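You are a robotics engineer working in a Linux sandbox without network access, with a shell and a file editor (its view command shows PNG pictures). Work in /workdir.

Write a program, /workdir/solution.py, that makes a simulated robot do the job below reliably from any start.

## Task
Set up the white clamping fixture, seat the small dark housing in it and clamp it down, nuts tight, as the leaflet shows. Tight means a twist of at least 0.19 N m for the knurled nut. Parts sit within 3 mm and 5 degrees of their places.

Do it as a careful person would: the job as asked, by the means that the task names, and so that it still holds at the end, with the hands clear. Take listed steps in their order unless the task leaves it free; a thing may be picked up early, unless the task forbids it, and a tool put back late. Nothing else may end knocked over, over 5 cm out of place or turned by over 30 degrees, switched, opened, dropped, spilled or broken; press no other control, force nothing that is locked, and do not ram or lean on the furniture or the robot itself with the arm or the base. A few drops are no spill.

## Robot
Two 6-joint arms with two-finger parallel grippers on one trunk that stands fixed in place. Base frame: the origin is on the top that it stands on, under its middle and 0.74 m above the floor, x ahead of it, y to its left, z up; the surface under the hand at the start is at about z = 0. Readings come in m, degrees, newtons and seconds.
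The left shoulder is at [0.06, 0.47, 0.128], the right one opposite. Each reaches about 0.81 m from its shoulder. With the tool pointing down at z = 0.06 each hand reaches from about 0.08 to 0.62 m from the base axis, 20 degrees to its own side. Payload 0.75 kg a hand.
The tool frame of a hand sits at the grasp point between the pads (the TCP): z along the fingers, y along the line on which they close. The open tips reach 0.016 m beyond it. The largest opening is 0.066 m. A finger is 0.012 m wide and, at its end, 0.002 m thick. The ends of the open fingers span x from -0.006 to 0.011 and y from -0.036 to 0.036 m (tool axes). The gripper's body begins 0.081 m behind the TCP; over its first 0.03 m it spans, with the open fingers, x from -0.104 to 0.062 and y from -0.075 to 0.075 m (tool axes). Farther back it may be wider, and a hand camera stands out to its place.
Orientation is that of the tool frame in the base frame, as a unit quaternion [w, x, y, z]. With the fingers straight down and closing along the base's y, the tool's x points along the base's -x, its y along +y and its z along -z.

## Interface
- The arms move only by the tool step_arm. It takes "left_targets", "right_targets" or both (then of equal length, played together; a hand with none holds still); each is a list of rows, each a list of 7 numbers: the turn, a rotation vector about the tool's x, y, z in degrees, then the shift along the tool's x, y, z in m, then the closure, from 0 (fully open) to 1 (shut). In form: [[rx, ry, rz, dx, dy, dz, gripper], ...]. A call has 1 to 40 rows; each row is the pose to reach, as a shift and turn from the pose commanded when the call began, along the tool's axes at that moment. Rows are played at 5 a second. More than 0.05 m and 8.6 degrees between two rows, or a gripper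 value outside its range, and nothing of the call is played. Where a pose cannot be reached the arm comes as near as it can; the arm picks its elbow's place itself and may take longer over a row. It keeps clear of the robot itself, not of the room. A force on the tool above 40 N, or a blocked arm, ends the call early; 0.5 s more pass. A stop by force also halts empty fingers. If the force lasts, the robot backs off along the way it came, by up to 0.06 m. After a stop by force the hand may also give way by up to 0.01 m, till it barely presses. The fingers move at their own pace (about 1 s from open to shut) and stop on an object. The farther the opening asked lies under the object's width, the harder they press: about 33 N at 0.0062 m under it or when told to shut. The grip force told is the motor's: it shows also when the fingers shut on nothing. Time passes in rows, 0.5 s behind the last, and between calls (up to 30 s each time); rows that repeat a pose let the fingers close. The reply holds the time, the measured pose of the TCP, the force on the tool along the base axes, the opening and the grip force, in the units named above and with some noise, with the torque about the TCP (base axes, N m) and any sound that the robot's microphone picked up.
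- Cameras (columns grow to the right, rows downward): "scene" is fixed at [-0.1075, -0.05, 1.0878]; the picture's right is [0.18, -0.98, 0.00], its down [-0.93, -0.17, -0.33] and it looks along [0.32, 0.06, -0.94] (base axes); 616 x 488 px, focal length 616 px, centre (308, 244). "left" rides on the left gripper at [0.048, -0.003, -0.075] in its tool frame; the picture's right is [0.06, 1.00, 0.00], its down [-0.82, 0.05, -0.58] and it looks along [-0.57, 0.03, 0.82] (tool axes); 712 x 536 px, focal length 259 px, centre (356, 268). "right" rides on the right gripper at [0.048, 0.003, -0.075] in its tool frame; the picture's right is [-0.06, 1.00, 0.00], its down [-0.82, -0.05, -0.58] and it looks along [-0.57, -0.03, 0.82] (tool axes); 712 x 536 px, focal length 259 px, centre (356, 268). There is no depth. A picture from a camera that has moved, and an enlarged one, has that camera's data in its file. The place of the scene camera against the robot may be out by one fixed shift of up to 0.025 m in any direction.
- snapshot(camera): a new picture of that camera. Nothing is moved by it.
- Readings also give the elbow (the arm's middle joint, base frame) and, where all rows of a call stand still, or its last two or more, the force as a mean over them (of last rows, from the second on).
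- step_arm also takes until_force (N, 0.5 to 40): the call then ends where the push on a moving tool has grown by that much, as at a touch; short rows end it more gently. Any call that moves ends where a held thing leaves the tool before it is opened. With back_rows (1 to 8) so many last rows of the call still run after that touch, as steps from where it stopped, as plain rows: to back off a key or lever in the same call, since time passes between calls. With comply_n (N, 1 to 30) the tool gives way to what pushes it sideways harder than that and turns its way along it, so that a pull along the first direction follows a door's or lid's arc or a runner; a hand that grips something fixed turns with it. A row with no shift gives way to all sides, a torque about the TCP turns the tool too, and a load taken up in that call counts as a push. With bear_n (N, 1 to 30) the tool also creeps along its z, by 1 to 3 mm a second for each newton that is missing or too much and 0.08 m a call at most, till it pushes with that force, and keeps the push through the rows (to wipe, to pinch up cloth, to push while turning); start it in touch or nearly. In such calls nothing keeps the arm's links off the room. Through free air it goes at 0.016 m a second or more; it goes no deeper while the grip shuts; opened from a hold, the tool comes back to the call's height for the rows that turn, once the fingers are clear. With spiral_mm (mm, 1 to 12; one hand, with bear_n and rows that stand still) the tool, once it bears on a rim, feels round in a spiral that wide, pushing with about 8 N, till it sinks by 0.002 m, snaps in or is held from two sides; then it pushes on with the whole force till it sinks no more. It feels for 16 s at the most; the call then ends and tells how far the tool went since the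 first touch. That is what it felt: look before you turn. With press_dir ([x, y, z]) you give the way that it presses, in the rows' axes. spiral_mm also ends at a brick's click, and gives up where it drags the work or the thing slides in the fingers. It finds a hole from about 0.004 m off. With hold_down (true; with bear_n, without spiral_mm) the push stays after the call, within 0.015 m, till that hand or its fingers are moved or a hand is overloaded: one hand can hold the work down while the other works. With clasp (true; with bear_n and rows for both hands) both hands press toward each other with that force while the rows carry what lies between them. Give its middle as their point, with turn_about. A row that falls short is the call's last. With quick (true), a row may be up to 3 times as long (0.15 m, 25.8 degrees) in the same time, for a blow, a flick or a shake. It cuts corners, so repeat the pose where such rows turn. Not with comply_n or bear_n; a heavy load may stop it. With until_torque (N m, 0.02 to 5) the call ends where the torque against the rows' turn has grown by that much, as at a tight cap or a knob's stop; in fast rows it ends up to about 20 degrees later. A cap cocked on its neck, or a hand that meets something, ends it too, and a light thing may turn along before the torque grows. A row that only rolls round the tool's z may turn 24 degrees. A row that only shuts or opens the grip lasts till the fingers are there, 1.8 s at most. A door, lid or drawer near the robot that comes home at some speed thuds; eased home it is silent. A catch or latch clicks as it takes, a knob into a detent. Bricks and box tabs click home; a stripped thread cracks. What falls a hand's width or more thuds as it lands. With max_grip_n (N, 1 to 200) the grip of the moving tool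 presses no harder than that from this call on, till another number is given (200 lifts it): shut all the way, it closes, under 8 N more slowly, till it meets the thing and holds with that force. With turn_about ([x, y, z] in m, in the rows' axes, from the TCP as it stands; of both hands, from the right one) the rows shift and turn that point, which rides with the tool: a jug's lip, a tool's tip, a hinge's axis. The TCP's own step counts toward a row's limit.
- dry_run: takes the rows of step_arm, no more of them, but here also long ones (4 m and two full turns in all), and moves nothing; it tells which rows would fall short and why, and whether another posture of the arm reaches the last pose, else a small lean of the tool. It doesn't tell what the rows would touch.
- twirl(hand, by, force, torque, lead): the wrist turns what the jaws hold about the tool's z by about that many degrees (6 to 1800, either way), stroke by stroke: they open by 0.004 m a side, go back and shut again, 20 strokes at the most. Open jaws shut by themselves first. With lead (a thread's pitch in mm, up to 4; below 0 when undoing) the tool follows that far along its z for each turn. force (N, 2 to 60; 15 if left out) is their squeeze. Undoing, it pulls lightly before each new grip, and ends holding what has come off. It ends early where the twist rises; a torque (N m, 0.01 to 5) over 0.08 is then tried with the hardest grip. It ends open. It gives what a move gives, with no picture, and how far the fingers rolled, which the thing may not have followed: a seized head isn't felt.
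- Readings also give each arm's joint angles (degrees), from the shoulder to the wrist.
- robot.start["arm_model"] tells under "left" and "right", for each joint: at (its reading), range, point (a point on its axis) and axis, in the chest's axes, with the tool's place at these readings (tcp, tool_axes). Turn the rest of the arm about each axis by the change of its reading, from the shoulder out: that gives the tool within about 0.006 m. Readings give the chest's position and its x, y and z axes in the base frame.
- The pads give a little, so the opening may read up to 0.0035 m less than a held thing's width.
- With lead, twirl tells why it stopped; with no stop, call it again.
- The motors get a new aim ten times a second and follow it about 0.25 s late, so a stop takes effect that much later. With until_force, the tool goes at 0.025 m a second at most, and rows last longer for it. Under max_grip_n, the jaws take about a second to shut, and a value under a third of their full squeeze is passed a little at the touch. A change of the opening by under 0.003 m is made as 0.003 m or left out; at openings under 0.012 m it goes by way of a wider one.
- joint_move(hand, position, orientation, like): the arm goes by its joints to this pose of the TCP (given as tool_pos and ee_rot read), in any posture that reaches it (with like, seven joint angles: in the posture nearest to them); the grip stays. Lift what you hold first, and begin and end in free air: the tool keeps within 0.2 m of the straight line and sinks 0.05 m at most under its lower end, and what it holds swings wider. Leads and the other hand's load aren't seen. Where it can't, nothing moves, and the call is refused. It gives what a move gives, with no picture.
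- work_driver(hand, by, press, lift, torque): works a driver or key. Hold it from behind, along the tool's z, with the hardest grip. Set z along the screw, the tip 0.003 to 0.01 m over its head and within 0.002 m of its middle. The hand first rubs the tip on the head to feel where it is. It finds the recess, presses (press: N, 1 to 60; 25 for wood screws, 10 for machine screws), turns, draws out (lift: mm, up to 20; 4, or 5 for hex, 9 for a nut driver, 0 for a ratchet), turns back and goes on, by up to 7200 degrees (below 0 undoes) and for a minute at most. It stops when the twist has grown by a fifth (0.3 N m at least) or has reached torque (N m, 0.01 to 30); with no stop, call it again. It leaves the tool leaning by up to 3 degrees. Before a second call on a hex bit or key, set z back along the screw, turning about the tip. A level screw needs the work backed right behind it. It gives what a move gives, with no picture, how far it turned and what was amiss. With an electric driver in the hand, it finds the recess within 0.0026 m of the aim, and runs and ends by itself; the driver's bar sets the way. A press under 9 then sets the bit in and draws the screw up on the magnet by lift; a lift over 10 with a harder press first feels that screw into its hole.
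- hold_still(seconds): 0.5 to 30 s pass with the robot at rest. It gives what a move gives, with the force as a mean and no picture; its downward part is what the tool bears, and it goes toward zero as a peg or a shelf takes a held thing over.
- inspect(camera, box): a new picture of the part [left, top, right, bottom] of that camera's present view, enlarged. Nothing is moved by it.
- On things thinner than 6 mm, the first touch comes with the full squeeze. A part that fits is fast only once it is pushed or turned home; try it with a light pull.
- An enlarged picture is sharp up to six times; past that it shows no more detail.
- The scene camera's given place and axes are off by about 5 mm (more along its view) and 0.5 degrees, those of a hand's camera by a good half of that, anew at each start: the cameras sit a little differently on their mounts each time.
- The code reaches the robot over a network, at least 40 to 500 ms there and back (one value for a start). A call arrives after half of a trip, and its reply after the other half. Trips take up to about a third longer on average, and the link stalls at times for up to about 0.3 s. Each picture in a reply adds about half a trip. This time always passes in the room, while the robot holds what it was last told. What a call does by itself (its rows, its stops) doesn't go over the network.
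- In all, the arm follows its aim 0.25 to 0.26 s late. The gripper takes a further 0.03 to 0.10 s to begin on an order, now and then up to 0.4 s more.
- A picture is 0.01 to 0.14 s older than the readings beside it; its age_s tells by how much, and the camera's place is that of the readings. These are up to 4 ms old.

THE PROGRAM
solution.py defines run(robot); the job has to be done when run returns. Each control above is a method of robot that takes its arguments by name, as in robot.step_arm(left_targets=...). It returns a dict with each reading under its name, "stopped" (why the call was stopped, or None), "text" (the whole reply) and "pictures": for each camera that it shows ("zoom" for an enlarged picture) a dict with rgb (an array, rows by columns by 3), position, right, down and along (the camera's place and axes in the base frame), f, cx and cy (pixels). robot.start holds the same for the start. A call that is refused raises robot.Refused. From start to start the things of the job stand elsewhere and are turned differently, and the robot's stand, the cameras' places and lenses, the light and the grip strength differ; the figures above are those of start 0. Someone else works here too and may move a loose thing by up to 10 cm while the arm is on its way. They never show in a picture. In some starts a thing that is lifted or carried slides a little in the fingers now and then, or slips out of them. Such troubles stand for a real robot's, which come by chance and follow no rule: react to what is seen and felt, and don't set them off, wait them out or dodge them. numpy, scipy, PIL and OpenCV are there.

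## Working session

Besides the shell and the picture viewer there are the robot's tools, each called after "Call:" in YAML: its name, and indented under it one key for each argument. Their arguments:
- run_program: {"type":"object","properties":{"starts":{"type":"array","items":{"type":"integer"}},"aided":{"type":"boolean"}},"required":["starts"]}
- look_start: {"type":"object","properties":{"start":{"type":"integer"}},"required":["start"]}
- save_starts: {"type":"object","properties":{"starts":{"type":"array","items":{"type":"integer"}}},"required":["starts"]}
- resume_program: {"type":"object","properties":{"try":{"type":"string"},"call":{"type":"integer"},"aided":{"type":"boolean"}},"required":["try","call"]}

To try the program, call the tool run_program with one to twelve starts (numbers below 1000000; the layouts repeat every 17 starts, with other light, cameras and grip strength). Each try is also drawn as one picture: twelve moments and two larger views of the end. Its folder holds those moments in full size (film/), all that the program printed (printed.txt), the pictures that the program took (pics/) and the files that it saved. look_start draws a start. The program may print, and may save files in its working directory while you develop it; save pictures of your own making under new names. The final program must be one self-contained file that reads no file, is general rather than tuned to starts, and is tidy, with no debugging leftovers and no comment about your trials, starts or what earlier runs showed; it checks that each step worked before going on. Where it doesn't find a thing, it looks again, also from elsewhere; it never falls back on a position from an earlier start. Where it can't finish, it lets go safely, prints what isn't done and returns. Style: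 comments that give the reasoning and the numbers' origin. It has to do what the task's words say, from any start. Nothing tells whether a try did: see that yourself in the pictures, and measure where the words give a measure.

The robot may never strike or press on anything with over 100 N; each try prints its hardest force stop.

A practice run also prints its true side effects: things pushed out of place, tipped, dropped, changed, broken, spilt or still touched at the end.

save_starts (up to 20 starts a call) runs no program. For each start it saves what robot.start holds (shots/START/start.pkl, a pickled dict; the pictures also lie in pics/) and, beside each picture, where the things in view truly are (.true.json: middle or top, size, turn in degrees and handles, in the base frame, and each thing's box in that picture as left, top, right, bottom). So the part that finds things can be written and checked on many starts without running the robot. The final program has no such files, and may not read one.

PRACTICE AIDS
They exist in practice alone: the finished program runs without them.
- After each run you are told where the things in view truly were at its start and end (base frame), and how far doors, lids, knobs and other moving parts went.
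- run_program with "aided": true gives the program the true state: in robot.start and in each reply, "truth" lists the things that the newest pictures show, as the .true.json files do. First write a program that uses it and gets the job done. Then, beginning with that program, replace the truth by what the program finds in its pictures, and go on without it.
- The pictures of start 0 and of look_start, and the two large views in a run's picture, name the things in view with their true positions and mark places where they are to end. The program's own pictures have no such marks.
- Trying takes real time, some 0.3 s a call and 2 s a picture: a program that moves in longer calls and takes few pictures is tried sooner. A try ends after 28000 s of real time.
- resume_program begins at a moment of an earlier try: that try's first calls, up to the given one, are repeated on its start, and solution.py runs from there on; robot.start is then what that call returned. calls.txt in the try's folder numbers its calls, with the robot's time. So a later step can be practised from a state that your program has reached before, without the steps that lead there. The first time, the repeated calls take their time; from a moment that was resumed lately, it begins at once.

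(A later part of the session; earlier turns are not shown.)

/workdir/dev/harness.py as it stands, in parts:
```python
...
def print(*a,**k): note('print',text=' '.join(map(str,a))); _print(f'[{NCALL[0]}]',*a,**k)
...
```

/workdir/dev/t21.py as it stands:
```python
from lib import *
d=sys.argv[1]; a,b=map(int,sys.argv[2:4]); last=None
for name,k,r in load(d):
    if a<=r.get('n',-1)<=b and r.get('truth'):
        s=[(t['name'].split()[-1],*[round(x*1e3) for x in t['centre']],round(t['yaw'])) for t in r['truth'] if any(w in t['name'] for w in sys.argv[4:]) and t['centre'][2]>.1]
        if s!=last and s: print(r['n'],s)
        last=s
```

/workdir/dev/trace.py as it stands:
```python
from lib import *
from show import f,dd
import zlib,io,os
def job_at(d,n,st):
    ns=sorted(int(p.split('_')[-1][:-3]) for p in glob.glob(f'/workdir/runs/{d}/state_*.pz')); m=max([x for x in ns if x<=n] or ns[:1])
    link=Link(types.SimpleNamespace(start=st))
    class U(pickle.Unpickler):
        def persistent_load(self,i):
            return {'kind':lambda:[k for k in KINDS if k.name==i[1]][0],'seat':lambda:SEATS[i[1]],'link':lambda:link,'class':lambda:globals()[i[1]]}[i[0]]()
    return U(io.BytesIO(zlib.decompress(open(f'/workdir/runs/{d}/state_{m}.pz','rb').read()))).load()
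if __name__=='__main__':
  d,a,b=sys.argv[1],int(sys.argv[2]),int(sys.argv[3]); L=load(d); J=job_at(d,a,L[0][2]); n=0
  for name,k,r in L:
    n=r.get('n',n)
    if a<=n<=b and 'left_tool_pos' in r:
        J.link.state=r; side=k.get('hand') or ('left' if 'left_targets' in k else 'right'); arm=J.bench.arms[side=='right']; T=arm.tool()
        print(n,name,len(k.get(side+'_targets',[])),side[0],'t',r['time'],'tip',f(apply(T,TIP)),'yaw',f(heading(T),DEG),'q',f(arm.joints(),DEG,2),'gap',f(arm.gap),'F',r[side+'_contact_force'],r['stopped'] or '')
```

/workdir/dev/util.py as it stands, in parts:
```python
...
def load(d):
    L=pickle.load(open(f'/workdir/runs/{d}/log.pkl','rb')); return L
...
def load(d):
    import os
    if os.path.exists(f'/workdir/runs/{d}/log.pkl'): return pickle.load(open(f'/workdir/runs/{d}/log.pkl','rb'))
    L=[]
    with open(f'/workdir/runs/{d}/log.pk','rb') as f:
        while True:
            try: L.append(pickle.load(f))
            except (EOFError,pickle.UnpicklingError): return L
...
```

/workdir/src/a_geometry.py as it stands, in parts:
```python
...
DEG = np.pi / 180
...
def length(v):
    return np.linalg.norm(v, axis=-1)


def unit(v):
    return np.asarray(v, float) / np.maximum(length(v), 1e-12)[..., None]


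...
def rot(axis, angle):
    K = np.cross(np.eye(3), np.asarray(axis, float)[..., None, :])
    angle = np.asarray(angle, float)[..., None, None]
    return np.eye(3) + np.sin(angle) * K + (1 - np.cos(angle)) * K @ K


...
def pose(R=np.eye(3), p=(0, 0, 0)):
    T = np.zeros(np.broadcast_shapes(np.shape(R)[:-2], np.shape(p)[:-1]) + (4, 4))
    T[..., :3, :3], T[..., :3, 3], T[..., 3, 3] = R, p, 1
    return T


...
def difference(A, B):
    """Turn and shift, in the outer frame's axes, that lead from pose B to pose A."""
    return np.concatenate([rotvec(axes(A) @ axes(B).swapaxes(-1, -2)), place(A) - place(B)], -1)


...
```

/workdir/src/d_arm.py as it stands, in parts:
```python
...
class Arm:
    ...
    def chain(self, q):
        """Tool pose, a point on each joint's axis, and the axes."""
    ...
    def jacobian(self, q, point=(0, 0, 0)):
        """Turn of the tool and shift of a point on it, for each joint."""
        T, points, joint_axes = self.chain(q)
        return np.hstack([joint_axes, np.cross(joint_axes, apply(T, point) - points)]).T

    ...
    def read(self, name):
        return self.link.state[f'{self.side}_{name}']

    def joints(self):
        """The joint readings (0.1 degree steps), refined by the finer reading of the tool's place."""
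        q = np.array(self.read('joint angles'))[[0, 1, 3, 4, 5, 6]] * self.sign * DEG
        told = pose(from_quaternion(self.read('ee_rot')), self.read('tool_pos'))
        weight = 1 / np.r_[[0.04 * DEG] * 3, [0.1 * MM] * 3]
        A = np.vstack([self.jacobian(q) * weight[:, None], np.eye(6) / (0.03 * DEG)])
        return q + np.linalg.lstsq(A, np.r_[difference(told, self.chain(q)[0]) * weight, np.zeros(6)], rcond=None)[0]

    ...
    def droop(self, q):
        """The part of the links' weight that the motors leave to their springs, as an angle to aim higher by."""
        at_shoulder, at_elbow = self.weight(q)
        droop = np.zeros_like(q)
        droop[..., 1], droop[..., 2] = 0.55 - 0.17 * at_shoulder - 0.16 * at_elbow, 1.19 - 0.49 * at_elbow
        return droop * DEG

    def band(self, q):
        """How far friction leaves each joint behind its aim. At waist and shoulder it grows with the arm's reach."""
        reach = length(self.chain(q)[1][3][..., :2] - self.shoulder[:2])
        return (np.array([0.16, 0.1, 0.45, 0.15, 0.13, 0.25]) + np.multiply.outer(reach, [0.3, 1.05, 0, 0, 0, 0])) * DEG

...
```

```bash
cd /workdir/dev; python trace.py 021_start13 219 232 | cut -c1-190;  python trace.py 021_start13 375 381 | cut -c1-190; for s in 7 10 11; do python show.py 021_start$s 0 10000 enter | awk '{print $1,$4,$(NF-6),$(NF-4),$NF}' | tr '\n' ';' ; echo; done
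```

```text
220 step_arm 6 r t 411.0 tip (370.1,-39.9,176.7) yaw (-179.8) q (56.61,37.24,40.90,-6.32,99.48,56.43) gap (13.5) F [3.9, 6.4, 1.6] 
221 step_arm 3 r t 412.2 tip (371.6,-39.2,176.4) yaw (-179.9) q (56.61,37.23,41.02,-6.51,99.01,56.42) gap (13.5) F [4.1, 5.5, 2.0] 
222 step_arm 3 r t 413.5 tip (370.3,-40.9,176.6) yaw (-179.9) q (56.64,37.21,41.00,-6.59,99.60,56.46) gap (13.5) F [-1.1, -0.8, -1.6] 
223 step_arm 3 r t 414.7 tip (370.6,-41.0,178.2) yaw (-179.9) q (56.61,37.20,40.70,-6.58,99.80,56.44) gap (13.5) F [-1.4, 0.1, -0.7] 
224 step_arm 8 r t 416.9 tip (370.0,-42.3,174.6) yaw (-179.9) q (56.60,37.81,40.30,-6.63,100.59,56.42) gap (13.5) F [-0.3, -1.2, 1.8] 
225 step_arm 3 r t 418.3 tip (368.8,-43.9,193.9) yaw (-180.0) q (56.61,38.60,35.09,-6.72,104.78,56.09) gap (13.5) F [-1.0, 0.3, 0.3] 
228 step_arm 7 r t 421.0 tip (369.5,-40.3,178.9) yaw (179.9) q (56.79,37.30,40.38,-6.71,100.07,56.76) gap (13.5) F [4.2, 6.0, 2.8] 
229 step_arm 3 r t 422.2 tip (370.2,-42.3,178.5) yaw (179.9) q (56.81,37.29,40.50,-7.21,100.31,56.73) gap (13.5) F [-1.6, -2.4, -1.9] 
230 step_arm 3 r t 423.4 tip (370.3,-40.7,179.0) yaw (180.0) q (56.78,37.22,40.53,-6.90,99.91,56.64) gap (13.5) F [2.7, 2.6, -0.1] 
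231 step_arm 8 r t 425.7 tip (369.1,-41.8,174.4) yaw (-179.9) q (56.78,37.86,40.26,-6.82,100.66,56.60) gap (13.5) F [-2.9, -4.2, -0.4] 
232 step_arm 3 r t 426.9 tip (368.4,-43.2,195.3) yaw (179.9) q (56.79,39.06,33.99,-7.01,105.51,56.27) gap (13.5) F [-4.4, -5.1, -3.2] 
375 step_arm 11 r t 636.8 tip (338.5,18.0,147.5) yaw (118.3) q (60.22,27.79,64.81,0.03,69.10,123.83) gap (7.8) F [2.3, 1.9, -6.5] 
377 step_arm 3 r t 638.3 tip (338.0,18.4,147.8) yaw (118.2) q (60.22,27.77,64.79,0.20,69.11,123.94) gap (7.8) F [1.7, 1.9, -5.8] 
378 step_arm 3 r t 639.6 tip (337.6,19.1,147.8) yaw (118.2) q (60.22,27.79,64.79,0.41,69.00,123.93) gap (7.8) F [1.3, 1.4, -6.8] 
379 step_arm 3 r t 640.8 tip (337.5,19.5,148.1) yaw (118.2) q (60.23,27.76,64.80,0.45,68.91,123.93) gap (7.8) F [2.1, 2.1, -6.0] 
380 step_arm 7 r t 642.8 tip (338.0,21.0,143.9) yaw (118.2) q (60.29,28.24,64.82,0.39,68.50,124.02) gap (7.6) F [-0.1, -0.8, -6.1] 
381 step_arm 8 r t 645.0 tip (337.2,19.2,215.4) yaw (118.1) q (60.29,28.96,49.90,0.21,82.71,124.59) gap (7.6) F [-2.7, -4.8, -8.1] 
62 cup 3.3 (0.5,0.2,-0.1)(-1.6,0.8,7.8) -1.9];68 cup 5.8 (-0.1,-0.1,0.1)(0.8,-2.0,10.3) -1.8];76 cup 4.1 (0.3,0.5,0.0)(-1.1,0.5,8.6) -3.5];84 cup -0.7 (0.6,0.4,0.0)(-1.1,0.5,3.8) -2.3];126 pad 0.4 (0.1,-0.1,-0.1)(-0.9,-0.1,19.4) 0.4];133 pad -1.7 (0.1,-0.1,-0.0)(0.3,0.5,17.3) 0.5];156 piece -0.5 (1.1,0.6,-0.2)(-0.8,0.2,79.0) -0.5];195 piece -1.8 (-0.9,1.3,0.1)(-0.5,0.1,77.7) -1.6];218 saddle -2.5 (1.1,1.1,-0.0)(-0.5,0.4,71.0) 0.5];256 saddle 0.3 (-0.6,1.2,-0.2)(-0.8,0.1,73.8) 1.1];264 saddle 1.0 (-1.1,0.9,-0.0)(-0.6,0.7,74.5) 0.6];272 saddle 3.4 (-1.2,1.6,0.0)(-2.3,-1.8,76.9) 3.7];280 saddle 4.2 (-0.8,1.0,0.1)(-1.4,-1.7,77.7) 4.7];288 saddle -2.6 (-1.3,1.0,0.0)(0.3,0.2,70.9) 0.5];310 short 1.5 (-0.2,0.2,0.3)(-0.3,0.2,9.0) -5.5];316 short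 4.7 (0.6,-0.1,0.2)(1.4,2.2,12.2) -5.2];325 short 1.3 (-0.1,0.4,0.3)(-0.6,0.9,8.8) -4.4];334 short 1.5 (-0.4,0.2,0.0)(-0.4,-0.4,9.0) -5.9];343 short -1.6 (-0.5,0.4,-0.1)(0.0,-0.4,5.9) -8.9];399 bar 3.0 (0.7,-0.0,-0.1)(-0.1,0.1,28.0) -3.8];407 bar 4.7 (-0.2,0.0,-0.0)(0.6,-1.6,29.7) -2.7];415 bar -0.6 (1.4,0.5,0.0)(-0.6,0.2,24.4) 0.3];440 bar -2.8 (-1.3,1.4,-0.1)(-0.7,0.4,22.2) -1.9];469 washer -6.0 (0.9,1.0,-0.3)(-0.2,-0.4,7.0) -0.3];495 washer -1.5 (1.3,0.7,-0.0)(-0.2,0.8,11.5) -0.5];520 washer -2.0 (-0.9,1.3,-0.0)(-0.9,0.3,11.0) -2.1];564 washer -2.8 (-1.3,1.3,0.1)(-0.5,-0.1,10.2) -1.0];588 nut 0.7 (0.9,0.4,0.1)(-0.7,0.8,10.5) 0.7];596 nut 1.7 (0.9,0.2,0.3)(-0.2,0.6,11.5) 0.4];604 nut -1.5 (0.9,0.8,0.1)(-0.5,0.1,8.3) -4.0];652 nut 0.7 (-1.3,1.0,0.1)(-2.3,-1.8,10.5) 1.7];659 nut 0.1 (-0.7,0.6,-0.1)(-0.6,-0.2,9.9) -0.6];667 nut 0.6 (-1.3,1.1,-0.1)(-2.5,-1.1,10.4) 0.4];675 nut 0.6 (-1.4,0.5,-0.0)(-1.0,-3.3,10.4) 0.2];683 nut -0.5 (-0.4,0.1,-0.1)(0.7,-0.1,9.3) -0.4];727 nut -2.4 (-0.8,1.2,0.1)(-1.2,-0.1,7.4) -1.9];786 nut -2.0 (-1.2,1.1,0.0)(-0.2,-0.1,7.8) 1.0];
70 cup -3.4 (-0.8,0.6,-0.5)(-0.2,0.7,1.1) -0.3];111 pad -3.3 (0.2,0.0,-0.0)(1.3,0.7,15.7) 0.0];134 piece -1.2 (-1.1,1.5,-0.1)(-0.5,-0.8,78.3) 0.2];156 piece -2.3 (-0.8,2.2,-0.1)(-1.2,-0.1,77.2) -1.3];184 saddle -3.3 (-1.4,1.4,-0.2)(0.2,0.7,70.2) 0.9];216 saddle -2.6 (-1.3,2.6,-0.1)(-0.5,-0.6,70.9) -0.7];240 short -1.6 (-0.8,1.3,-0.1)(-0.5,0.1,5.9) -5.6];262 bar -2.9 (-0.8,1.3,0.1)(0.0,0.0,22.1) -1.0];286 bar -2.8 (-1.0,2.3,0.2)(-0.4,0.4,22.2) -1.5];311 washer -2.5 (-1.2,1.5,0.1)(-0.1,0.4,10.5) -1.3];338 washer -0.7 (-1.3,1.3,-0.1)(-0.1,-2.3,12.3) 0.3];362 washer -3.8 (-0.7,2.1,-0.1)(-0.1,-0.3,9.2) -0.6];388 washer -2.1 (-1.1,2.1,0.1)(-0.5,-0.4,10.9) -0.1];414 washer -3.1 (-1.2,2.0,0.1)(-0.1,0.1,9.9) -0.9];437 nut -1.9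 (-1.0,1.2,-0.0)(-0.5,-0.2,7.9) 2.0];477 nut -1.5 (-1.2,1.1,0.1)(0.4,-0.2,8.3) 4.7];524 nut -1.3 (-0.7,1.6,-0.1)(-0.5,-0.9,8.5) 0.9];564 nut 2.5 (0.1,1.8,-0.4)(1.7,0.1,12.3) 11.3];572 nut 2.2 (0.3,1.7,0.1)(0.5,0.6,12.0) 8.4];579 nut 6.4 (0.4,2.1,-0.2)(-1.1,0.3,16.2) 14.2];587 nut 1.5 (-0.2,1.6,0.2)(0.5,0.3,11.3) 9.8];595 nut 3.1 (0.3,1.4,-0.2)(1.9,0.1,12.9) 13.4];602 nut 1.9 (-0.0,1.8,-0.8)(0.7,0.9,11.7) 10.3];627 nut -1.0 (-0.7,2.1,0.1)(-0.1,0.4,8.8) 4.2];
56 cup -2.6 (0.8,0.5,-0.1)(-1.1,0.4,1.9) -2.9];115 pad -1.5 (-0.3,-0.2,-0.0)(-0.6,-0.3,17.5) 1.0];139 piece -4.2 (1.5,0.8,0.2)(-0.4,0.4,75.3) 0.5];181 piece -2.1 (-1.3,1.4,0.0)(-1.0,-0.1,77.4) -1.7];208 saddle 3.7 (1.0,0.6,-0.1)(-1.2,2.3,77.2) 5.8];214 saddle 2.4 (0.7,0.2,-0.2)(0.1,-0.3,75.9) 4.5];222 saddle 4.0 (0.9,1.1,0.2)(-2.9,2.2,77.5) 0.2];231 saddle 5.0 (0.8,1.0,0.5)(-1.7,1.9,78.5) -0.8];239 saddle 3.6 (0.9,0.2,0.1)(0.5,-0.1,77.1) 0.8];247 saddle 3.4 (0.8,0.4,0.2)(-0.6,1.0,76.9) 2.5];
```

```bash
cd /workdir/dev; cat > t42.py <<'EOF'
from trace import *
import os
def lagdata(d):
    c=f'/workdir/tmp/lag_{d}.pkl'
    if os.path.exists(c): return pickle.load(open(c,'rb'))
    L=load(d); J=job_at(d,0,L[0][2]); out=[]; last=None
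    for name,k,r in L:
        if 'left_tool_pos' in r: last=r
        if name=='note:lag' and k['known']:
            J.link.state=last; arm=J.bench.arms[k['side']=='right']; q=arm.joints()
            W=np.r_[arm.read('moment'),arm.read('contact_force')]
            out.append(dict(k,tau=arm.jacobian(q).T@W,droop=arm.droop(q),qq=q,n=last['n']))
    pickle.dump(out,open(c,'wb')); return out
if __name__=='__main__':
  for d in sys.argv[1:]:
    D=lagdata(d)
    for side in ('left','right'):
        E=[x for x in D if x['side']==side and x['held'] not in('housing',)]
        if len(E)<15: continue
        lead=np.array([x['lead']-x['droop'] for x in E])/DEG; tau=np.array([x['tau'] for x in E]); way=np.array([x['way'] for x in E]); band=np.array([x['band'] for x in E])/DEG; tr=np.array([x['travel'] for x in E])/DEG; mis=np.array([x['missed'] for x in E])/DEG
        print(d,side,len(E))
        for j in range(6):
            A=np.c_[np.ones(len(E)),tau[:,j]]; c=np.linalg.lstsq(A,lead[:,j],rcond=None)[0]; r=lead[:,j]-A@c
            m=tr[:,j]>.5; e=lead[m,j]+.7*way[m,j]*band[m,j]; B=np.c_[np.ones(m.sum()),way[m,j]*band[m,j]]; b=np.linalg.lstsq(B,e,rcond=None)[0]
            print(f'  j{j} lead={c[0]:.2f}{c[1]:+.2f}*tau res {r.std():.3f} (lead sd {lead[:,j].std():.2f}) | off {b[0]:.2f} scale {b[1]:.2f} res {(e-B@b).std():.2f} missed sd {mis[m,j].std():.2f}')
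EOF
python t42.py 021_start13 021_start7 021_start10 021_start0
```

```text
021_start13 left 46
  j0 lead=0.01-0.21*tau res 0.163 (lead sd 0.17) | off 0.05 scale 0.99 res 0.17 missed sd 0.20
  j1 lead=0.04-0.05*tau res 0.296 (lead sd 0.30) | off -0.07 scale 1.26 res 0.16 missed sd 0.25
  j2 lead=-0.09-0.16*tau res 0.267 (lead sd 0.29) | off -0.12 scale 1.00 res 0.26 missed sd 0.28
  j3 lead=0.03-0.04*tau res 0.137 (lead sd 0.14) | off 0.02 scale 0.87 res 0.16 missed sd 0.21
  j4 lead=-0.14-0.17*tau res 0.180 (lead sd 0.19) | off -0.10 scale 1.02 res 0.19 missed sd 0.19
  j5 lead=-0.04-1.52*tau res 0.231 (lead sd 0.24) | off -0.01 scale 1.33 res 0.22 missed sd 0.26
021_start13 right 56
  j0 lead=-0.03-0.15*tau res 0.152 (lead sd 0.16) | off -0.03 scale 1.00 res 0.16 missed sd 0.19
  j1 lead=0.05+0.28*tau res 0.261 (lead sd 0.29) | off 0.06 scale 1.12 res 0.19 missed sd 0.29
  j2 lead=-0.15-0.00*tau res 0.331 (lead sd 0.33) | off -0.18 scale 0.93 res 0.32 missed sd 0.41
  j3 lead=0.05-0.30*tau res 0.126 (lead sd 0.13) | off 0.05 scale 1.00 res 0.12 missed sd 0.19
  j4 lead=-0.05-0.17*tau res 0.254 (lead sd 0.28) | off 0.00 scale 0.68 res 0.27 missed sd 0.35
  j5 lead=-0.06-3.14*tau res 0.194 (lead sd 0.23) | off -0.11 scale 1.38 res 0.19 missed sd 0.29
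021_start7 left 102
  j0 lead=-0.07-0.07*tau res 0.153 (lead sd 0.15) | off -0.05 scale 0.98 res 0.14 missed sd 0.16
  j1 lead=0.19-0.07*tau res 0.473 (lead sd 0.47) | off 0.10 scale 1.31 res 0.33 missed sd 0.39
  j2 lead=-0.41+0.01*tau res 0.659 (lead sd 0.66) | off -0.41 scale 0.85 res 0.64 missed sd 0.51
  j3 lead=0.01-0.25*tau res 0.142 (lead sd 0.14) | off 0.02 scale 0.83 res 0.15 missed sd 0.18
  j4 lead=0.09-0.26*tau res 0.347 (lead sd 0.38) | off 0.10 scale 0.64 res 0.39 missed sd 0.38
  j5 lead=-0.09-1.28*tau res 0.172 (lead sd 0.18) | off -0.07 scale 0.93 res 0.19 missed sd 0.23
021_start7 right 97
  j0 lead=-0.05-0.25*tau res 0.196 (lead sd 0.20) | off -0.09 scale 1.23 res 0.17 missed sd 0.23
  j1 lead=-0.08+0.06*tau res 0.356 (lead sd 0.36) | off -0.06 scale 1.16 res 0.19 missed sd 0.24
  j2 lead=0.04-0.23*tau res 0.315 (lead sd 0.35) | off 0.01 scale 1.00 res 0.34 missed sd 0.33
  j3 lead=0.03-0.15*tau res 0.113 (lead sd 0.11) | off 0.04 scale 0.83 res 0.12 missed sd 0.14
  j4 lead=-0.07-0.07*tau res 0.219 (lead sd 0.22) | off -0.06 scale 0.81 res 0.22 missed sd 0.27
  j5 lead=-0.00-3.19*tau res 0.182 (lead sd 0.21) | off -0.02 scale 1.19 res 0.20 missed sd 0.26
021_start10 right 156
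  j0 lead=0.01-0.04*tau res 0.133 (lead sd 0.13) | off 0.02 scale 0.92 res 0.14 missed sd 0.16
  j1 lead=-0.01-0.20*tau res 0.252 (lead sd 0.26) | off -0.08 scale 1.20 res 0.15 missed sd 0.21
  j2 lead=-0.06-0.22*tau res 0.229 (lead sd 0.26) | off -0.12 scale 0.88 res 0.25 missed sd 0.26
  j3 lead=0.06-0.19*tau res 0.138 (lead sd 0.14) | off 0.06 scale 0.82 res 0.17 missed sd 0.20
  j4 lead=-0.10-0.17*tau res 0.166 (lead sd 0.18) | off -0.08 scale 0.88 res 0.17 missed sd 0.20
  j5 lead=0.05-1.48*tau res 0.202 (lead sd 0.21) | off 0.06 scale 1.01 res 0.21 missed sd 0.26
021_start0 left 20
  j0 lead=0.03-0.18*tau res 0.121 (lead sd 0.13) | off 0.01 scale 0.75 res 0.13 missed sd 0.19
  j1 lead=0.05-0.02*tau res 0.324 (lead sd 0.32) | off -0.04 scale 1.29 res 0.16 missed sd 0.26
  j2 lead=-0.13-0.25*tau res 0.238 (lead sd 0.28) | off -0.19 scale 1.19 res 0.19 missed sd 0.26
  j3 lead=-0.06+0.44*tau res 0.140 (lead sd 0.15) | off -0.08 scale 1.27 res 0.19 missed sd 0.24
  j4 lead=-0.03-0.05*tau res 0.137 (lead sd 0.14) | off -0.02 scale 1.16 res 0.13 missed sd 0.14
  j5 lead=-0.03-2.37*tau res 0.222 (lead sd 0.23) | off -0.01 scale 0.80 res 0.25 missed sd 0.33
021_start0 right 29
  j0 lead=-0.00-0.19*tau res 0.150 (lead sd 0.16) | off -0.00 scale 0.78 res 0.17 missed sd 0.20
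  j1 lead=0.05-0.02*tau res 0.326 (lead sd 0.33) | off 0.01 scale 1.13 res 0.20 missed sd 0.25
  j2 lead=-0.10-0.18*tau res 0.287 (lead sd 0.31) | off -0.18 scale 1.05 res 0.28 missed sd 0.32
  j3 lead=0.01-0.06*tau res 0.136 (lead sd 0.14) | off -0.01 scale 0.66 res 0.15 missed sd 0.20
  j4 lead=-0.01-0.15*tau res 0.235 (lead sd 0.25) | off -0.02 scale 0.67 res 0.24 missed sd 0.30
  j5 lead=0.04-1.54*tau res 0.206 (lead sd 0.21) | off 0.06 scale 1.12 res 0.20 missed sd 0.23
```

```bash
cd /workdir/dev; cat > t43.py <<'EOF'
from trace import *
import os
def calls(d):
    c=f'/workdir/tmp/calls_{d}.pkl'
    if os.path.exists(c): return pickle.load(open(c,'rb'))
    L=load(d); J=job_at(d,0,L[0][2]); out=[]; last=L[0][2]; aim={}; tag=None
    for name,k,r in L:
        if name.startswith('note:'):
            if name=='note:trim': tag='trim'
            if name=='note:enter' and out: out[-1]['tag']='dip:'+k['kind']
            if name=='note:lag':
                J.link.state=last; arm=J.bench.arms[k['side']=='right']; aim[k['side']]=k['lead']+arm.joints()
            continue
        if name=='step_arm':
            side='left' if 'left_targets' in k else 'right'; arm=J.bench.arms[side=='right']
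            J.link.state=last; q0=arm.joints(); J.link.state=r; q1=arm.joints()
            if aim.get(side) is not None:
                a=aim[side]; T0=arm.chain(a)[0]; A=[a]
                for row in k[side+'_targets']:
                    v=np.array(row[:3])*DEG; T=T0@pose(rot(unit(v),length(v)),row[3:6]); a=a.copy()
                    for _ in range(4): a+=np.linalg.lstsq(arm.jacobian(a),difference(T,arm.chain(a)[0]),rcond=None)[0]
                    A.append(a)
                aim[side]=None if r['stopped'] else a
                out.append(dict(n=r['n'],side=side,q0=q0,q1=q1,A=np.array(A),tag=tag if len(A)<=5 else None,droop=arm.droop(q1),band=arm.band(q1),F=r[side+'_contact_force'],F0=last[side+'_contact_force'],gap=arm.gap))
            tag=None
        if name=='joint_move': aim[k['hand']]=None
        if 'left_tool_pos' in r: last=r
    pickle.dump(out,open(c,'wb')); return out
if __name__=='__main__':
    d,a,b=sys.argv[1],*map(int,sys.argv[2:4])
    for c in calls(d):
        if a<=c['n']<=b:
            print(c['n'],len(c['A'])-1,(c['tag'] or '')[:8].ljust(8),' | '.join(f"dq{(c['q1']-c['q0'])[j]/DEG:6.2f} pk{(c['A'][-2]-c['q1']-c['droop'])[j]/DEG:5.2f} f{(c['A'][-1]-c['q1']-c['droop'])[j]/DEG:5.2f}" for j in (1,2,3,4)))
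EOF
python t43.py 021_start0 112 160; python t43.py 021_start13 372 399
```

```text
112 7          dq -0.44 pk-1.01 f-0.52 | dq -2.01 pk 0.04 f 0.36 | dq -0.18 pk-0.01 f-0.01 | dq  1.97 pk 0.17 f 0.07
113 3          dq -0.72 pk-0.57 f-0.08 | dq -1.67 pk-0.61 f-0.29 | dq  0.05 pk-0.09 f-0.09 | dq  2.05 pk 0.23 f 0.13
115 36          dq-35.32 pk 0.60 f 0.24 | dq 56.98 pk 0.20 f-0.11 | dq-17.87 pk-0.13 f-0.02 | dq-19.10 pk 0.20 f 0.29
118 6          dq  0.50 pk 0.57 f 0.21 | dq  0.99 pk 0.16 f-0.16 | dq  4.28 pk-0.02 f-0.13 | dq -2.12 pk-0.08 f 0.01
119 3 trim     dq  0.05 pk 0.16 f 0.16 | dq  0.01 pk-0.17 f-0.17 | dq -0.70 pk 0.16 f 0.26 | dq -0.30 pk-0.02 f 0.07
120 3 trim     dq  0.00 pk 0.16 f 0.16 | dq  0.00 pk-0.17 f-0.17 | dq  0.35 pk 0.12 f 0.02 | dq  0.01 pk 0.02 f 0.02
121 3 dip:nose dq  0.22 pk 0.83 f 0.46 | dq -0.01 pk-0.17 f-0.17 | dq -0.00 pk 0.01 f 0.01 | dq -0.18 pk-0.02 f 0.07
122 1          dq -0.00 pk 0.47 f 0.47 | dq -0.03 pk-0.13 f-0.13 | dq  0.16 pk-0.15 f-0.15 | dq  0.46 pk-0.39 f-0.39
123 6          dq -1.87 pk-0.62 f-0.26 | dq -2.36 pk-0.42 f-0.11 | dq  0.16 pk 0.14 f 0.03 | dq  4.14 pk 0.21 f 0.12
124 1          dq -0.00 pk-0.26 f-0.26 | dq -0.02 pk-0.09 f-0.09 | dq  0.02 pk 0.01 f 0.01 | dq  0.28 pk-0.17 f-0.17
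127 19          dq  4.88 pk 0.81 f 0.43 | dq -3.40 pk-0.23 f-0.54 | dq 10.77 pk 0.15 f 0.05 | dq -3.71 pk 0.03 f 0.12
129 7          dq  3.34 pk 0.75 f 0.37 | dq  2.32 pk-0.05 f-0.36 | dq -0.02 pk 0.23 f 0.12 | dq -5.47 pk-0.36 f-0.27
130 3 trim     dq  0.02 pk 0.35 f 0.35 | dq -0.08 pk-0.28 f-0.28 | dq  0.22 pk 0.35 f 0.25 | dq -0.21 pk-0.33 f-0.24
131 7          dq  1.28 pk 0.82 f 0.44 | dq -0.04 pk-0.27 f-0.27 | dq  0.22 pk 0.06 f 0.06 | dq -0.90 pk-0.09 f 0.00
132 1          dq  0.00 pk 0.43 f 0.43 | dq -0.02 pk-0.25 f-0.25 | dq -0.00 pk 0.06 f 0.06 | dq  0.07 pk-0.06 f-0.06
133 7          dq -1.20 pk-0.63 f-0.25 | dq -0.95 pk-0.90 f-0.58 | dq -0.24 pk-0.04 f 0.07 | dq  2.16 pk 0.27 f 0.18
134 3          dq -0.91 pk-0.83 f-0.45 | dq -1.28 pk-0.70 f-0.38 | dq -0.35 pk 0.09 f 0.19 | dq  2.27 pk 0.20 f 0.11
136 13          dq  2.03 pk 0.88 f 0.46 | dq-35.53 pk 0.01 f-0.31 | dq -0.06 pk 0.02 f-0.08 | dq 34.40 pk 0.24 f 0.33
139 7          dq  0.50 pk 0.64 f 0.23 | dq  1.67 pk 0.28 f-0.04 | dq  0.35 pk 0.27 f 0.16 | dq -1.83 pk 0.29 f 0.38
140 3 trim     dq -0.01 pk 0.24 f 0.24 | dq  0.02 pk-0.06 f-0.06 | dq -0.30 pk 0.04 f 0.15 | dq  1.13 pk-0.16 f-0.25
141 3 trim     dq  0.00 pk 0.24 f 0.24 | dq -0.03 pk-0.04 f-0.04 | dq  0.22 pk 0.14 f 0.03 | dq -0.14 pk-0.30 f-0.21
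142 3 trim     dq  0.03 pk 0.21 f 0.21 | dq -0.07 pk 0.03 f 0.03 | dq -0.00 pk 0.21 f 0.10 | dq  0.02 pk-0.29 f-0.20
143 8 dip:pack dq  1.60 pk 0.69 f 0.27 | dq -0.12 pk 0.15 f 0.15 | dq  0.07 pk 0.03 f 0.03 | dq  0.29 pk 0.40 f 0.31
145 11          dq  0.25 pk 0.47 f 0.06 | dq 13.63 pk 0.39 f 0.08 | dq  0.21 pk 0.11 f 0.01 | dq-15.77 pk-0.12 f-0.03
146 1          dq -0.00 pk 0.06 f 0.06 | dq -0.01 pk 0.08 f 0.08 | dq  0.03 pk-0.02 f-0.02 | dq  0.02 pk-0.05 f-0.05
147 10          dq -1.23 pk 0.59 f 0.17 | dq-18.04 pk-0.44 f-0.13 | dq -0.13 pk 0.24 f 0.13 | dq 19.59 pk-0.07 f-0.16
148 1          dq  0.00 pk 0.17 f 0.17 | dq -0.00 pk-0.12 f-0.12 | dq  0.20 pk-0.07 f-0.07 | dq -0.22 pk 0.06 f 0.06
151 13          dq 31.66 pk-0.38 f 0.11 | dq-27.86 pk 0.16 f-0.15 | dq -6.38 pk-0.02 f 0.08 | dq-14.08 pk-0.26 f-0.17
153 7          dq  2.99 pk 0.73 f 0.23 | dq  1.98 pk-0.06 f-0.38 | dq  3.20 pk 0.19 f 0.08 | dq -4.89 pk 0.21 f 0.30
154 3 trim     dq  0.01 pk 0.22 f 0.22 | dq -0.78 pk 0.41 f 0.41 | dq  0.46 pk 0.10 f-0.00 | dq  0.20 pk-0.19 f-0.10
155 3 trim     dq -0.09 pk 0.31 f 0.31 | dq -0.31 pk 0.72 f 0.72 | dq -0.16 pk-0.09 f 0.02 | dq  1.49 pk-0.60 f-0.69
156 3 trim     dq  0.09 pk 0.22 f 0.22 | dq  0.22 pk 0.50 f 0.50 | dq  0.22 pk 0.08 f-0.02 | dq -0.29 pk-0.20 f-0.11
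157 7          dq  0.87 pk 0.90 f 0.40 | dq -0.12 pk 0.62 f 0.62 | dq -0.13 pk 0.11 f 0.11 | dq  0.29 pk-0.75 f-0.65
158 3          dq  0.14 pk 0.80 f 0.30 | dq -0.18 pk 0.80 f 0.80 | dq  0.07 pk 0.04 f 0.04 | dq  0.50 pk-0.48 f-0.39
159 1          dq -0.16 pk 0.46 f 0.46 | dq  0.16 pk 0.64 f 0.64 | dq  0.03 pk 0.01 f 0.01 | dq -0.32 pk-0.07 f-0.07
160 7          dq -0.05 pk-0.69 f-0.19 | dq -2.66 pk-0.80 f-0.49 | dq  0.02 pk-0.01 f-0.01 | dq  2.85 pk 0.23 f 0.14
372 30          dq  5.50 pk-1.67 f-1.23 | dq-21.42 pk-0.65 f-0.96 | dq -0.61 pk 0.07 f-0.03 | dq-19.48 pk-0.25 f-0.15
375 11          dq -1.32 pk-1.67 f-1.24 | dq 12.39 pk-0.26 f-0.57 | dq -3.87 pk-0.22 f-0.11 | dq-12.12 pk-0.52 f-0.43
377 3 trim     dq -0.02 pk-1.22 f-1.22 | dq -0.01 pk-0.56 f-0.56 | dq  0.17 pk 0.19 f 0.09 | dq  0.01 pk-0.90 f-0.81
378 3 trim     dq  0.01 pk-1.23 f-1.23 | dq -0.00 pk-0.56 f-0.56 | dq  0.21 pk-0.01 f-0.12 | dq -0.11 pk-0.77 f-0.67
379 3 trim     dq -0.02 pk-1.21 f-1.21 | dq  0.00 pk-0.56 f-0.56 | dq  0.04 pk-0.36 f-0.25 | dq -0.09 pk-0.67 f-0.58
380 7 dip:hous dq  0.47 pk 0.20 f-0.24 | dq  0.02 pk-0.58 f-0.58 | dq -0.06 pk-0.19 f-0.19 | dq -0.41 pk-0.25 f-0.16
381 8          dq  0.72 pk 0.05 f-0.38 | dq-14.92 pk-1.23 f-0.91 | dq -0.18 pk-0.10 f 0.01 | dq 14.21 pk-0.46 f-0.56
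384 13          dq -1.14 pk-1.79 f-1.36 | dq 14.51 pk 0.09 f-0.22 | dq -0.45 pk-0.43 f-0.33 | dq-13.79 pk-0.61 f-0.52
386 3 trim     dq -0.03 pk-1.33 f-1.33 | dq  0.05 pk-0.27 f-0.27 | dq -0.48 pk-0.02 f 0.09 | dq  0.06 pk-0.22 f-0.31
387 3 trim     dq -0.02 pk-1.31 f-1.31 | dq  0.05 pk-0.32 f-0.32 | dq  0.00 pk 0.26 f 0.15 | dq -0.04 pk-0.29 f-0.29
388 3 trim     dq -0.00 pk-1.31 f-1.31 | dq  0.00 pk-0.32 f-0.32 | dq -0.01 pk 0.25 f 0.15 | dq  0.00 pk-0.32 f-0.32
389 8 dip:hous dq  0.42 pk 0.29 f-0.14 | dq  0.40 pk-0.73 f-0.73 | dq  0.24 pk-0.09 f-0.09 | dq -0.42 pk-0.44 f-0.34
390 8          dq  0.35 pk 0.28 f-0.15 | dq-14.69 pk-1.30 f-0.99 | dq -0.45 pk 0.06 f 0.16 | dq 14.20 pk-0.52 f-0.61
393 13          dq -1.01 pk-0.16 f-0.59 | dq 14.59 pk-0.63 f-0.95 | dq -0.60 pk-0.05 f 0.06 | dq-13.49 pk-0.31 f-0.22
395 3 trim     dq -0.01 pk-0.58 f-0.58 | dq  0.01 pk-0.96 f-0.96 | dq  0.32 pk-0.11 f-0.22 | dq -0.30 pk-0.32 f-0.23
396 3 trim     dq -0.01 pk-0.56 f-0.56 | dq -0.01 pk-0.96 f-0.96 | dq -0.30 pk-0.12 f-0.02 | dq  0.01 pk-0.07 f-0.16
397 3 trim     dq  0.00 pk-0.57 f-0.57 | dq -0.00 pk-0.95 f-0.95 | dq  0.00 pk 0.15 f 0.05 | dq  0.21 pk-0.27 f-0.37
398 8 dip:hous dq  0.44 pk 0.32 f-0.12 | dq -0.04 pk-0.92 f-0.92 | dq  0.21 pk-0.17 f-0.17 | dq -0.05 pk-0.69 f-0.60
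399 8          dq  0.15 pk 0.47 f 0.04 | dq-13.90 pk-1.91 f-1.59 | dq -0.01 pk-0.17 f-0.17 | dq 13.31 pk-0.03 f-0.12
```

```bash
cd /workdir/dev; python show.py 021_start11 196 400 pick grip load plan print | cut -c1-130; python t21.py 021_start11 0 1 x; python - <<'EOF'
from lib import *
last=None
for name,k,r in load('021_start11'):
    if 240<=r.get('n',-1)<=400 and r.get('truth'):
        s=[(*[round(x*1e3) for x in t['centre']],round(t['yaw'])) for t in r['truth'] if 'saddle' in t['name']]
        if s!=last and s and r['n']<300: print(r['n'],s)
        last=s
EOF
```

```text
197 grip vee saddle off (0.8,0.6,-0.5)(0.3,-1.3,1.0) gap 13.7 F 30.9 [1.3, 1.4, 2.9]
200 load vee saddle change (4.1,-0.1,1.7)(0.1,-1.1,-0.2) sup 0.92 gap 13.7
200 plan vee saddle left cost 2.1 relay 3.5 slant 19
202 load vee saddle change (-0.1,0.3,-0.1)(-0.1,0.1,0.1) sup 0.72 gap 13.7
210 load vee saddle change (0.0,-0.0,0.1)(-0.0,0.0,0.0) sup 0.74 gap 13.7
216 load vee saddle change (-0.0,-0.0,0.1)(0.0,0.0,-0.0) sup 0.71 gap 13.7
224 load vee saddle change (0.3,0.4,0.1)(0.1,-0.1,-0.1) sup 0.74 gap 13.7
233 load vee saddle change (0.0,0.1,0.1)(0.0,-0.0,-0.0) sup 0.71 gap 13.7
241 load vee saddle change (0.0,0.0,0.0)(-0.1,0.0,0.1) sup 0.71 gap 13.7
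248 print Trying again: the vee saddle does not go in.
250 print Trying again: the vee saddle slipped out of the hand (stopped in row 9 (left hand): the held thing left the tool; the co
256 pick vee saddle moved (-0.2,0.0,-0.1)(-1.2,-1.4,0.4) at (16,113,0) slant 44
260 grip vee saddle off (0.6,0.8,0.1)(1.0,-2.8,1.3) gap 13.3 F 30.9 [0.4, 0.7, 4.6]
263 load vee saddle change (1.6,-0.3,-0.2)(0.8,-0.3,-0.2) sup 0.83 gap 13.3
263 plan vee saddle left cost 9.2 relay 3.3 slant 45
265 load vee saddle change (-0.2,-0.0,-0.1)(0.0,0.1,0.1) sup 0.76 gap 13.3
270 pick vee saddle moved (1.6,111.4,124.7)(3.8,3.7,11.4) at (215,142,11) slant 9
273 grip vee saddle off (1.4,0.9,0.3)(0.1,-0.7,1.0) gap 13.3 F 30.9 [0.2, 1.6, 1.7]
276 load vee saddle change (6.4,23.7,1.6)(-2.8,-0.9,2.8) sup 0.41 gap 12.9
276 plan vee saddle left cost inf relay 3.6 slant 91
278 load vee saddle change (-0.8,1.8,0.1)(0.5,-0.1,-0.5) sup 0.44 gap 12.9
284 pick vee saddle moved (-23.0,119.5,121.5)(-2.8,12.8,7.7) at (217,193,8) slant 9
286 pick vee saddle moved (-1.5,-2.6,0.0)(-0.2,-0.0,1.7) at (217,193,9) slant 9
291 grip vee saddle off (1.4,1.2,0.2)(0.0,-1.7,1.1) gap 13.3 F 30.7 [0.3, -0.3, 1.4]
294 load vee saddle change (-5.1,17.5,3.8)(-2.3,-0.2,2.1) sup 0.35 gap 12.9
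294 plan vee saddle left cost inf relay 3.7 slant 89
296 load vee saddle change (-0.3,3.7,-0.8)(-0.0,-0.1,-1.1) sup 0.44 gap 12.9
304 pick vee saddle moved (6.5,122.3,123.2)(-0.8,7.2,7.6) at (239,196,8) slant 9
306 pick vee saddle moved (4.8,-4.8,0.8)(0.1,1.0,2.6) at (239,197,10) slant 9
310 grip vee saddle off (1.0,1.3,-0.5)(-0.7,-1.4,0.9) gap 13.3 F 30.4 [-1.1, 1.7, -0.3]
313 load vee saddle change (6.4,21.7,1.7)(-2.4,-0.9,1.5) sup 0.43 gap 13.3
313 plan vee saddle left cost inf relay 3.6 slant 91
315 load vee saddle change (0.6,1.4,-0.3)(0.4,-0.1,-0.9) sup 0.44 gap 13.3
319 print Trying again: no grip of the vee saddle suits its place.
323 pick vee saddle moved (-89.4,7.3,-9.2)(1.5,14.0,7.5) at (262,222,8) slant 9
325 pick vee saddle moved (-2.7,-1.8,-0.2)(0.2,0.2,1.6) at (262,222,9) slant 9
328 grip vee saddle off (1.1,1.4,-0.2)(0.5,-1.5,0.5) gap 13.3 F 30.9 [-0.8, 1.1, 0.7]
331 load vee saddle change (-3.4,19.5,3.0)(-1.8,-0.6,1.3) sup 0.41 gap 13.3
331 plan vee saddle left cost inf relay 3.6 slant 90
333 load vee saddle change (-0.2,2.2,0.0)(0.6,-0.2,-1.1) sup 0.43 gap 12.9
339 pick vee saddle moved (-83.8,29.0,-7.1)(2.5,9.9,7.0) at (262,251,7) slant 9
341 pick vee saddle moved (-2.9,-1.4,-0.3)(0.2,0.1,1.6) at (262,251,9) slant 9
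345 grip vee saddle off (1.9,1.1,0.0)(0.8,-1.3,0.1) gap 13.3 F 31.1 [-1.4, 0.1, 3.6]
348 load vee saddle change (-1.7,18.0,1.4)(-2.4,-0.5,0.8) sup 0.38 gap 13.3
348 plan vee saddle left cost inf relay 3.6 slant 90
350 load vee saddle change (0.1,3.2,0.6)(0.7,-0.5,-1.3) sup 0.41 gap 13.3
356 pick vee saddle moved (-74.8,49.8,-7.5)(4.7,10.5,7.4) at (285,262,7) slant 9
359 grip vee saddle off (1.4,1.3,0.0)(1.5,-0.8,0.2) gap 13.3 F 30.9 [-1.8, 0.1, 1.1]
362 load vee saddle change (-0.9,17.8,1.5)(-2.9,-0.5,-1.1) sup 0.36 gap 13.3
362 plan vee saddle left cost inf relay 3.6 slant 89
364 load vee saddle change (0.3,1.3,0.8)(0.5,-0.3,-0.6) sup 0.45 gap 13.3
371 pick vee saddle moved (-57.5,69.0,-6.8)(7.6,8.9,7.0) at (309,269,7) slant 9
376 grip vee saddle off (1.5,2.1,-0.0)(-0.3,-0.3,0.3) gap 13.3 F 30.8 [0.2, 0.5, 0.3]
379 load vee saddle change (-1.0,17.1,3.0)(-2.2,-0.3,-1.2) sup 0.35 gap 13.3
379 plan vee saddle left cost inf relay 3.6 slant 89
381 load vee saddle change (-5.0,15.7,-1.9)(-3.6,1.5,0.6) sup 0.29 gap 13.3
385 print Trying again: no grip of the vee saddle suits its place.
389 pick vee saddle moved (-45.2,76.9,-0.7)(8.0,4.0,7.6) at (308,266,8) slant 9
393 grip vee saddle off (1.6,1.2,-0.3)(1.2,0.6,0.1) gap 13.7 F 31.2 [-0.9, 1.8, 0.5]
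396 load vee saddle change (-90.3,15.1,7.4)(0.5,13.1,14.0) sup 0.38 gap 13.7
396 plan vee saddle left cost 2.4 relay 3.6 slant 14
398 load vee saddle change (-4.2,21.8,-0.7)(6.8,1.1,-0.1) sup 0.43 gap 13.3
399 print Giving up: the vee saddle has turned in the fingers. Not done: put on a vee saddle (2 times); make room round the housin
240 [(369, 18, 204, -90), (21, 116, 12, 120)]
243 [(368, 16, 190, -90), (21, 116, 12, 120)]
244 [(368, 19, 189, -90), (21, 116, 12, 120)]
245 [(369, 18, 188, -90), (21, 116, 12, 120)]
246 [(369, 19, 189, -90), (21, 116, 12, 120)]
247 [(369, 18, 184, -90), (21, 116, 12, 120)]
248 [(367, 21, 202, -90), (21, 116, 12, 120)]
249 [(365, 22, 238, -89), (21, 116, 12, 120)]
250 [(259, 120, 12, -118), (21, 116, 12, 120)]
260 [(259, 120, 12, -118), (23, 113, 12, 121)]
261 [(259, 120, 12, -118), (22, 113, 24, 121)]
262 [(259, 120, 12, -118), (21, 115, 35, 121)]
264 [(259, 120, 12, -118), (218, 139, 41, 90)]
266 [(259, 120, 12, -118), (215, 140, 28, 88)]
267 [(259, 117, 12, -118), (216, 143, 25, 79)]
268 [(259, 117, 12, -118), (223, 155, 7, -88)]
272 [(259, 117, 12, -117), (223, 155, 7, -88)]
273 [(259, 117, 12, -118), (223, 158, 7, 82)]
274 [(259, 117, 12, -118), (222, 159, 20, 96)]
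275 [(259, 117, 12, -118), (223, 160, 32, 96)]
277 [(259, 117, 12, -118), (220, 193, 43, 84)]
279 [(259, 117, 12, -118), (222, 195, 25, 82)]
280 [(259, 117, 12, -118), (222, 195, 21, 82)]
281 [(259, 117, 12, -118), (222, 206, 7, -82)]
291 [(259, 117, 12, -118), (223, 209, 8, 148)]
292 [(259, 117, 12, -118), (222, 210, 23, 143)]
293 [(259, 117, 12, -118), (223, 209, 38, 146)]
295 [(259, 117, 12, -118), (243, 203, 45, 72)]
297 [(259, 117, 12, -118), (243, 204, 26, 68)]
298 [(259, 117, 12, -118), (244, 203, 19, 71)]
299 [(259, 117, 12, -118), (244, 204, 19, 71)]
```

```bash
cd /workdir/dev; python trace.py 021_start11 263 268 | cut -c1-170; python trace.py 021_start7 860 864 | cut -c1-230;  python trace.py 021_start10 713 717 | cut -c1-230; python show.py 021_start7 795 920 nut extra | cut -c1-100; python show.py 021_start10 690 760 nut extra | cut -c1-100; python show.py 021_start4 136 218 pick grip print found | grep -v "sup 0.[0-2]" | grep -i "pack" | cut -c1-130
```

```text
264 step_arm 14 l t 528.3 tip (224.6,138.0,32.9) yaw (-179.3) q (-48.74,32.79,90.23,-25.44,89.11,-37.70) gap (13.3) F [-0.5, 0.1, -0.6] 
266 step_arm 7 l t 531.0 tip (222.4,138.7,23.3) yaw (179.7) q (-48.49,33.68,91.28,-26.27,87.79,-35.82) gap (13.3) F [-2.5, 2.9, 13.6] 
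267 step_arm 1 l t 532.3 tip (222.3,139.5,23.1) yaw (179.6) q (-48.61,33.68,91.21,-25.88,87.91,-35.83) gap (21.7) F [-1.2, 3.4, 15.8] 
268 step_arm 6 l t 534.2 tip (221.6,138.8,48.2) yaw (179.9) q (-48.80,31.05,90.25,-25.89,90.91,-37.99) gap (22.4) F [0.4, 0.0, -0.8] 
860 step_arm 3 l t 1786.2 tip (404.6,19.4,164.0) yaw (127.3) q (-53.96,45.99,27.45,1.93,99.14,-2.82) gap (39.1) F [-1.8, 3.4, -0.8] 
861 step_arm 3 l t 1787.6 tip (404.7,19.1,164.1) yaw (127.3) q (-53.97,45.98,27.46,1.92,99.05,-2.83) gap (39.1) F [1.4, -1.8, -0.2] 
862 step_arm 10 l t 1791.0 tip (405.8,10.8,170.6) yaw (-76.3) q (-54.19,46.28,25.80,1.79,99.92,-159.62) gap (23.2) F [1.0, -2.0, 3.9] 
863 step_arm 13 l t 1793.1 tip (387.9,5.3,170.6) yaw (-161.9) q (-55.44,45.48,27.21,0.91,99.43,-75.20) gap (0.0) F [-1.6, 2.6, -0.4] stopped in row 4 (left hand): the held thing left the tool; the commanded pose is now the measure
864 step_arm 1 l t 1794.3 tip (386.7,2.2,170.3) yaw (-161.9) q (-55.76,45.49,27.29,1.03,98.90,-75.50) gap (11.9) F [1.9, -3.7, 1.9] 
713 step_arm 8 r t 1535.1 tip (389.5,-348.6,168.7) yaw (-159.5) q (20.11,-0.42,98.79,2.81,79.09,3.13) gap (39.6) F [0.2, 0.1, 0.4] 
714 step_arm 3 r t 1536.5 tip (388.9,-347.0,168.5) yaw (-159.5) q (20.09,-0.38,98.79,3.30,79.07,3.13) gap (39.6) F [1.4, 0.5, 0.6] 
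715 step_arm 10 r t 1540.0 tip (396.0,-346.2,167.7) yaw (3.6) q (20.02,-0.43,98.99,3.23,78.81,-160.09) gap (24.3) F [3.7, 1.1, 1.2] 
716 step_arm 13 r t 1543.1 tip (388.9,-369.5,166.8) yaw (-117.4) q (18.08,-0.56,99.38,1.52,80.56,-40.77) gap (0.0) F [-1.0, 0.3, 0.4] stopped in row 6 (right hand): the held thing left the tool; the commanded pose is now the measu
717 step_arm 1 r t 1544.4 tip (388.8,-369.9,167.2) yaw (-117.1) q (18.00,-0.57,99.33,1.56,80.68,-41.19) gap (12.0) F [-1.3, -0.1, 0.1] 
812 nut k=3 z=161.504 angle=1957.364 tight=False
825 nut k=0 z=160.502 angle=288.173 tight=False
833 nut k=3 z=160.503 angle=288.098 tight=False
844 nut k=1 z=160.503 angle=287.779 tight=False
851 extra gap=23.1 F=[1.8 1.6 2.3] M=0.35
853 nut k=2 z=161.004 angle=143.529 tight=True
874 extra gap=0.0 F=[-2.  -2.1 -0.3] M=-0.02
876 nut k=0 z=160.107 angle=29.188 tight=True
886 extra gap=16.7 F=[10.2  4.6  0.1] M=0.29
888 nut k=3 z=160.409 angle=27.201 tight=True
901 extra gap=24.9 F=[ 1.6 -2.2  6.6] M=0.25
903 nut k=1 z=160.412 angle=26.303 tight=True
912 extra gap=23.2 F=[ 0.4 -1.   0.9] M=0.39
914 nut k=2 z=160.873 angle=37.913 tight=True
691 nut k=0 z=160.411 angle=26.607 tight=True
698 extra gap=21.5 F=[9.5 0.6 0.5] M=-0.07
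700 nut k=3 z=160.421 angle=24.002 tight=True
707 extra gap=20.7 F=[7.5 2.4 0.2] M=0.02
709 nut k=1 z=160.415 angle=25.493 tight=True
728 extra gap=18.7 F=[ 9.5  2.3 -0.7] M=0.11
730 nut k=0 z=160.32 angle=26.236 tight=True
736 extra gap=19.9 F=[ 8.8 -2.   0. ] M=0.02
738 nut k=3 z=160.332 angle=25.407 tight=True
747 extra gap=16.8 F=[11.2  3.5  1.7] M=0.35
749 nut k=1 z=160.325 angle=25.917 tight=True
755 extra gap=23.6 F=[ 0.9 -0.8 -0.5] M=0.43
757 nut k=2 z=160.571 angle=35.938 tight=True
144 found packing piece (289,125,0) tilt 0 sup 0.33 match 0.35
145 print Trying again: the packing piece is not where it was seen.
150 found packing piece (251,128,0) tilt 0 sup 0.73 match 0.81
151 found packing piece (251,128,0) tilt 0 sup 0.71 match 0.81
152 found packing piece (251,128,0) tilt 0 sup 0.73 match 0.81
155 found packing piece (251,128,0) tilt 0 sup 0.78 match 0.81
158 found packing piece (252,128,0) tilt 0 sup 0.83 match 0.80
158 found packing piece (213,132,12) tilt 65 sup 0.61 match 0.35
158 found packing piece (289,125,10) tilt 59 sup 0.35 match 0.34
158 pick packing piece moved (-0.2,0.2,0.2)(0.5,-0.3,0.1) at (252,128,0) slant 14
164 grip packing piece off (0.4,0.4,0.1)(0.9,2.2,2.5) gap 0.0 F 25.8 [-2.3, -3.3, -0.2]
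164 print Trying again: the fingers shut to 0 mm on the packing piece.
168 found packing piece (253,138,0) tilt 0 sup 0.93 match 0.83
168 found packing piece (291,134,0) tilt 0 sup 0.60 match 0.35
168 pick packing piece moved (-0.1,-0.4,-0.7)(1.6,10.1,0.0) at (253,138,0) slant 13
176 grip packing piece off (0.5,-0.1,-0.1)(1.5,2.4,2.9) gap 0.0 F 25.8 [-0.4, -4.2, -0.3]
176 print Trying again: the fingers shut to 0 mm on the packing piece.
181 found packing piece (291,143,0) tilt 0 sup 0.41 match 0.34
182 print Trying again: the packing piece is not where it was seen.
187 found packing piece (253,147,0) tilt 0 sup 0.70 match 0.58
188 found packing piece (253,147,0) tilt 0 sup 0.76 match 0.81
189 found packing piece (253,147,0) tilt 0 sup 0.76 match 0.81
192 found packing piece (253,147,0) tilt 0 sup 0.79 match 0.82
193 found packing piece (272,143,5) tilt 39 sup 0.50 match 0.49
195 found packing piece (254,147,0) tilt 0 sup 1.00 match 0.83
197 found packing piece (254,147,0) tilt 0 sup 1.00 match 0.85
199 found packing piece (253,148,0) tilt 0 sup 1.00 match 0.85
203 found packing piece (253,148,0) tilt 0 sup 0.97 match 0.79
206 found packing piece (254,146,0) tilt 0 sup 0.85 match 0.81
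214 found packing piece (282,140,7) tilt 38 sup 0.54 match 0.50
216 found packing piece (255,147,0) tilt 0 sup 0.85 match 0.82
216 found packing piece (292,142,14) tilt 71 sup 0.40 match 0.35
216 found packing piece (218,152,7) tilt 62 sup 0.48 match 0.35
217 found packing piece (255,147,0) tilt 0 sup 0.88 match 0.85
217 print Giving up: the packing piece is not where it was seen. Not done: put on a packing piece; put on a vee saddle (2 times); 
```

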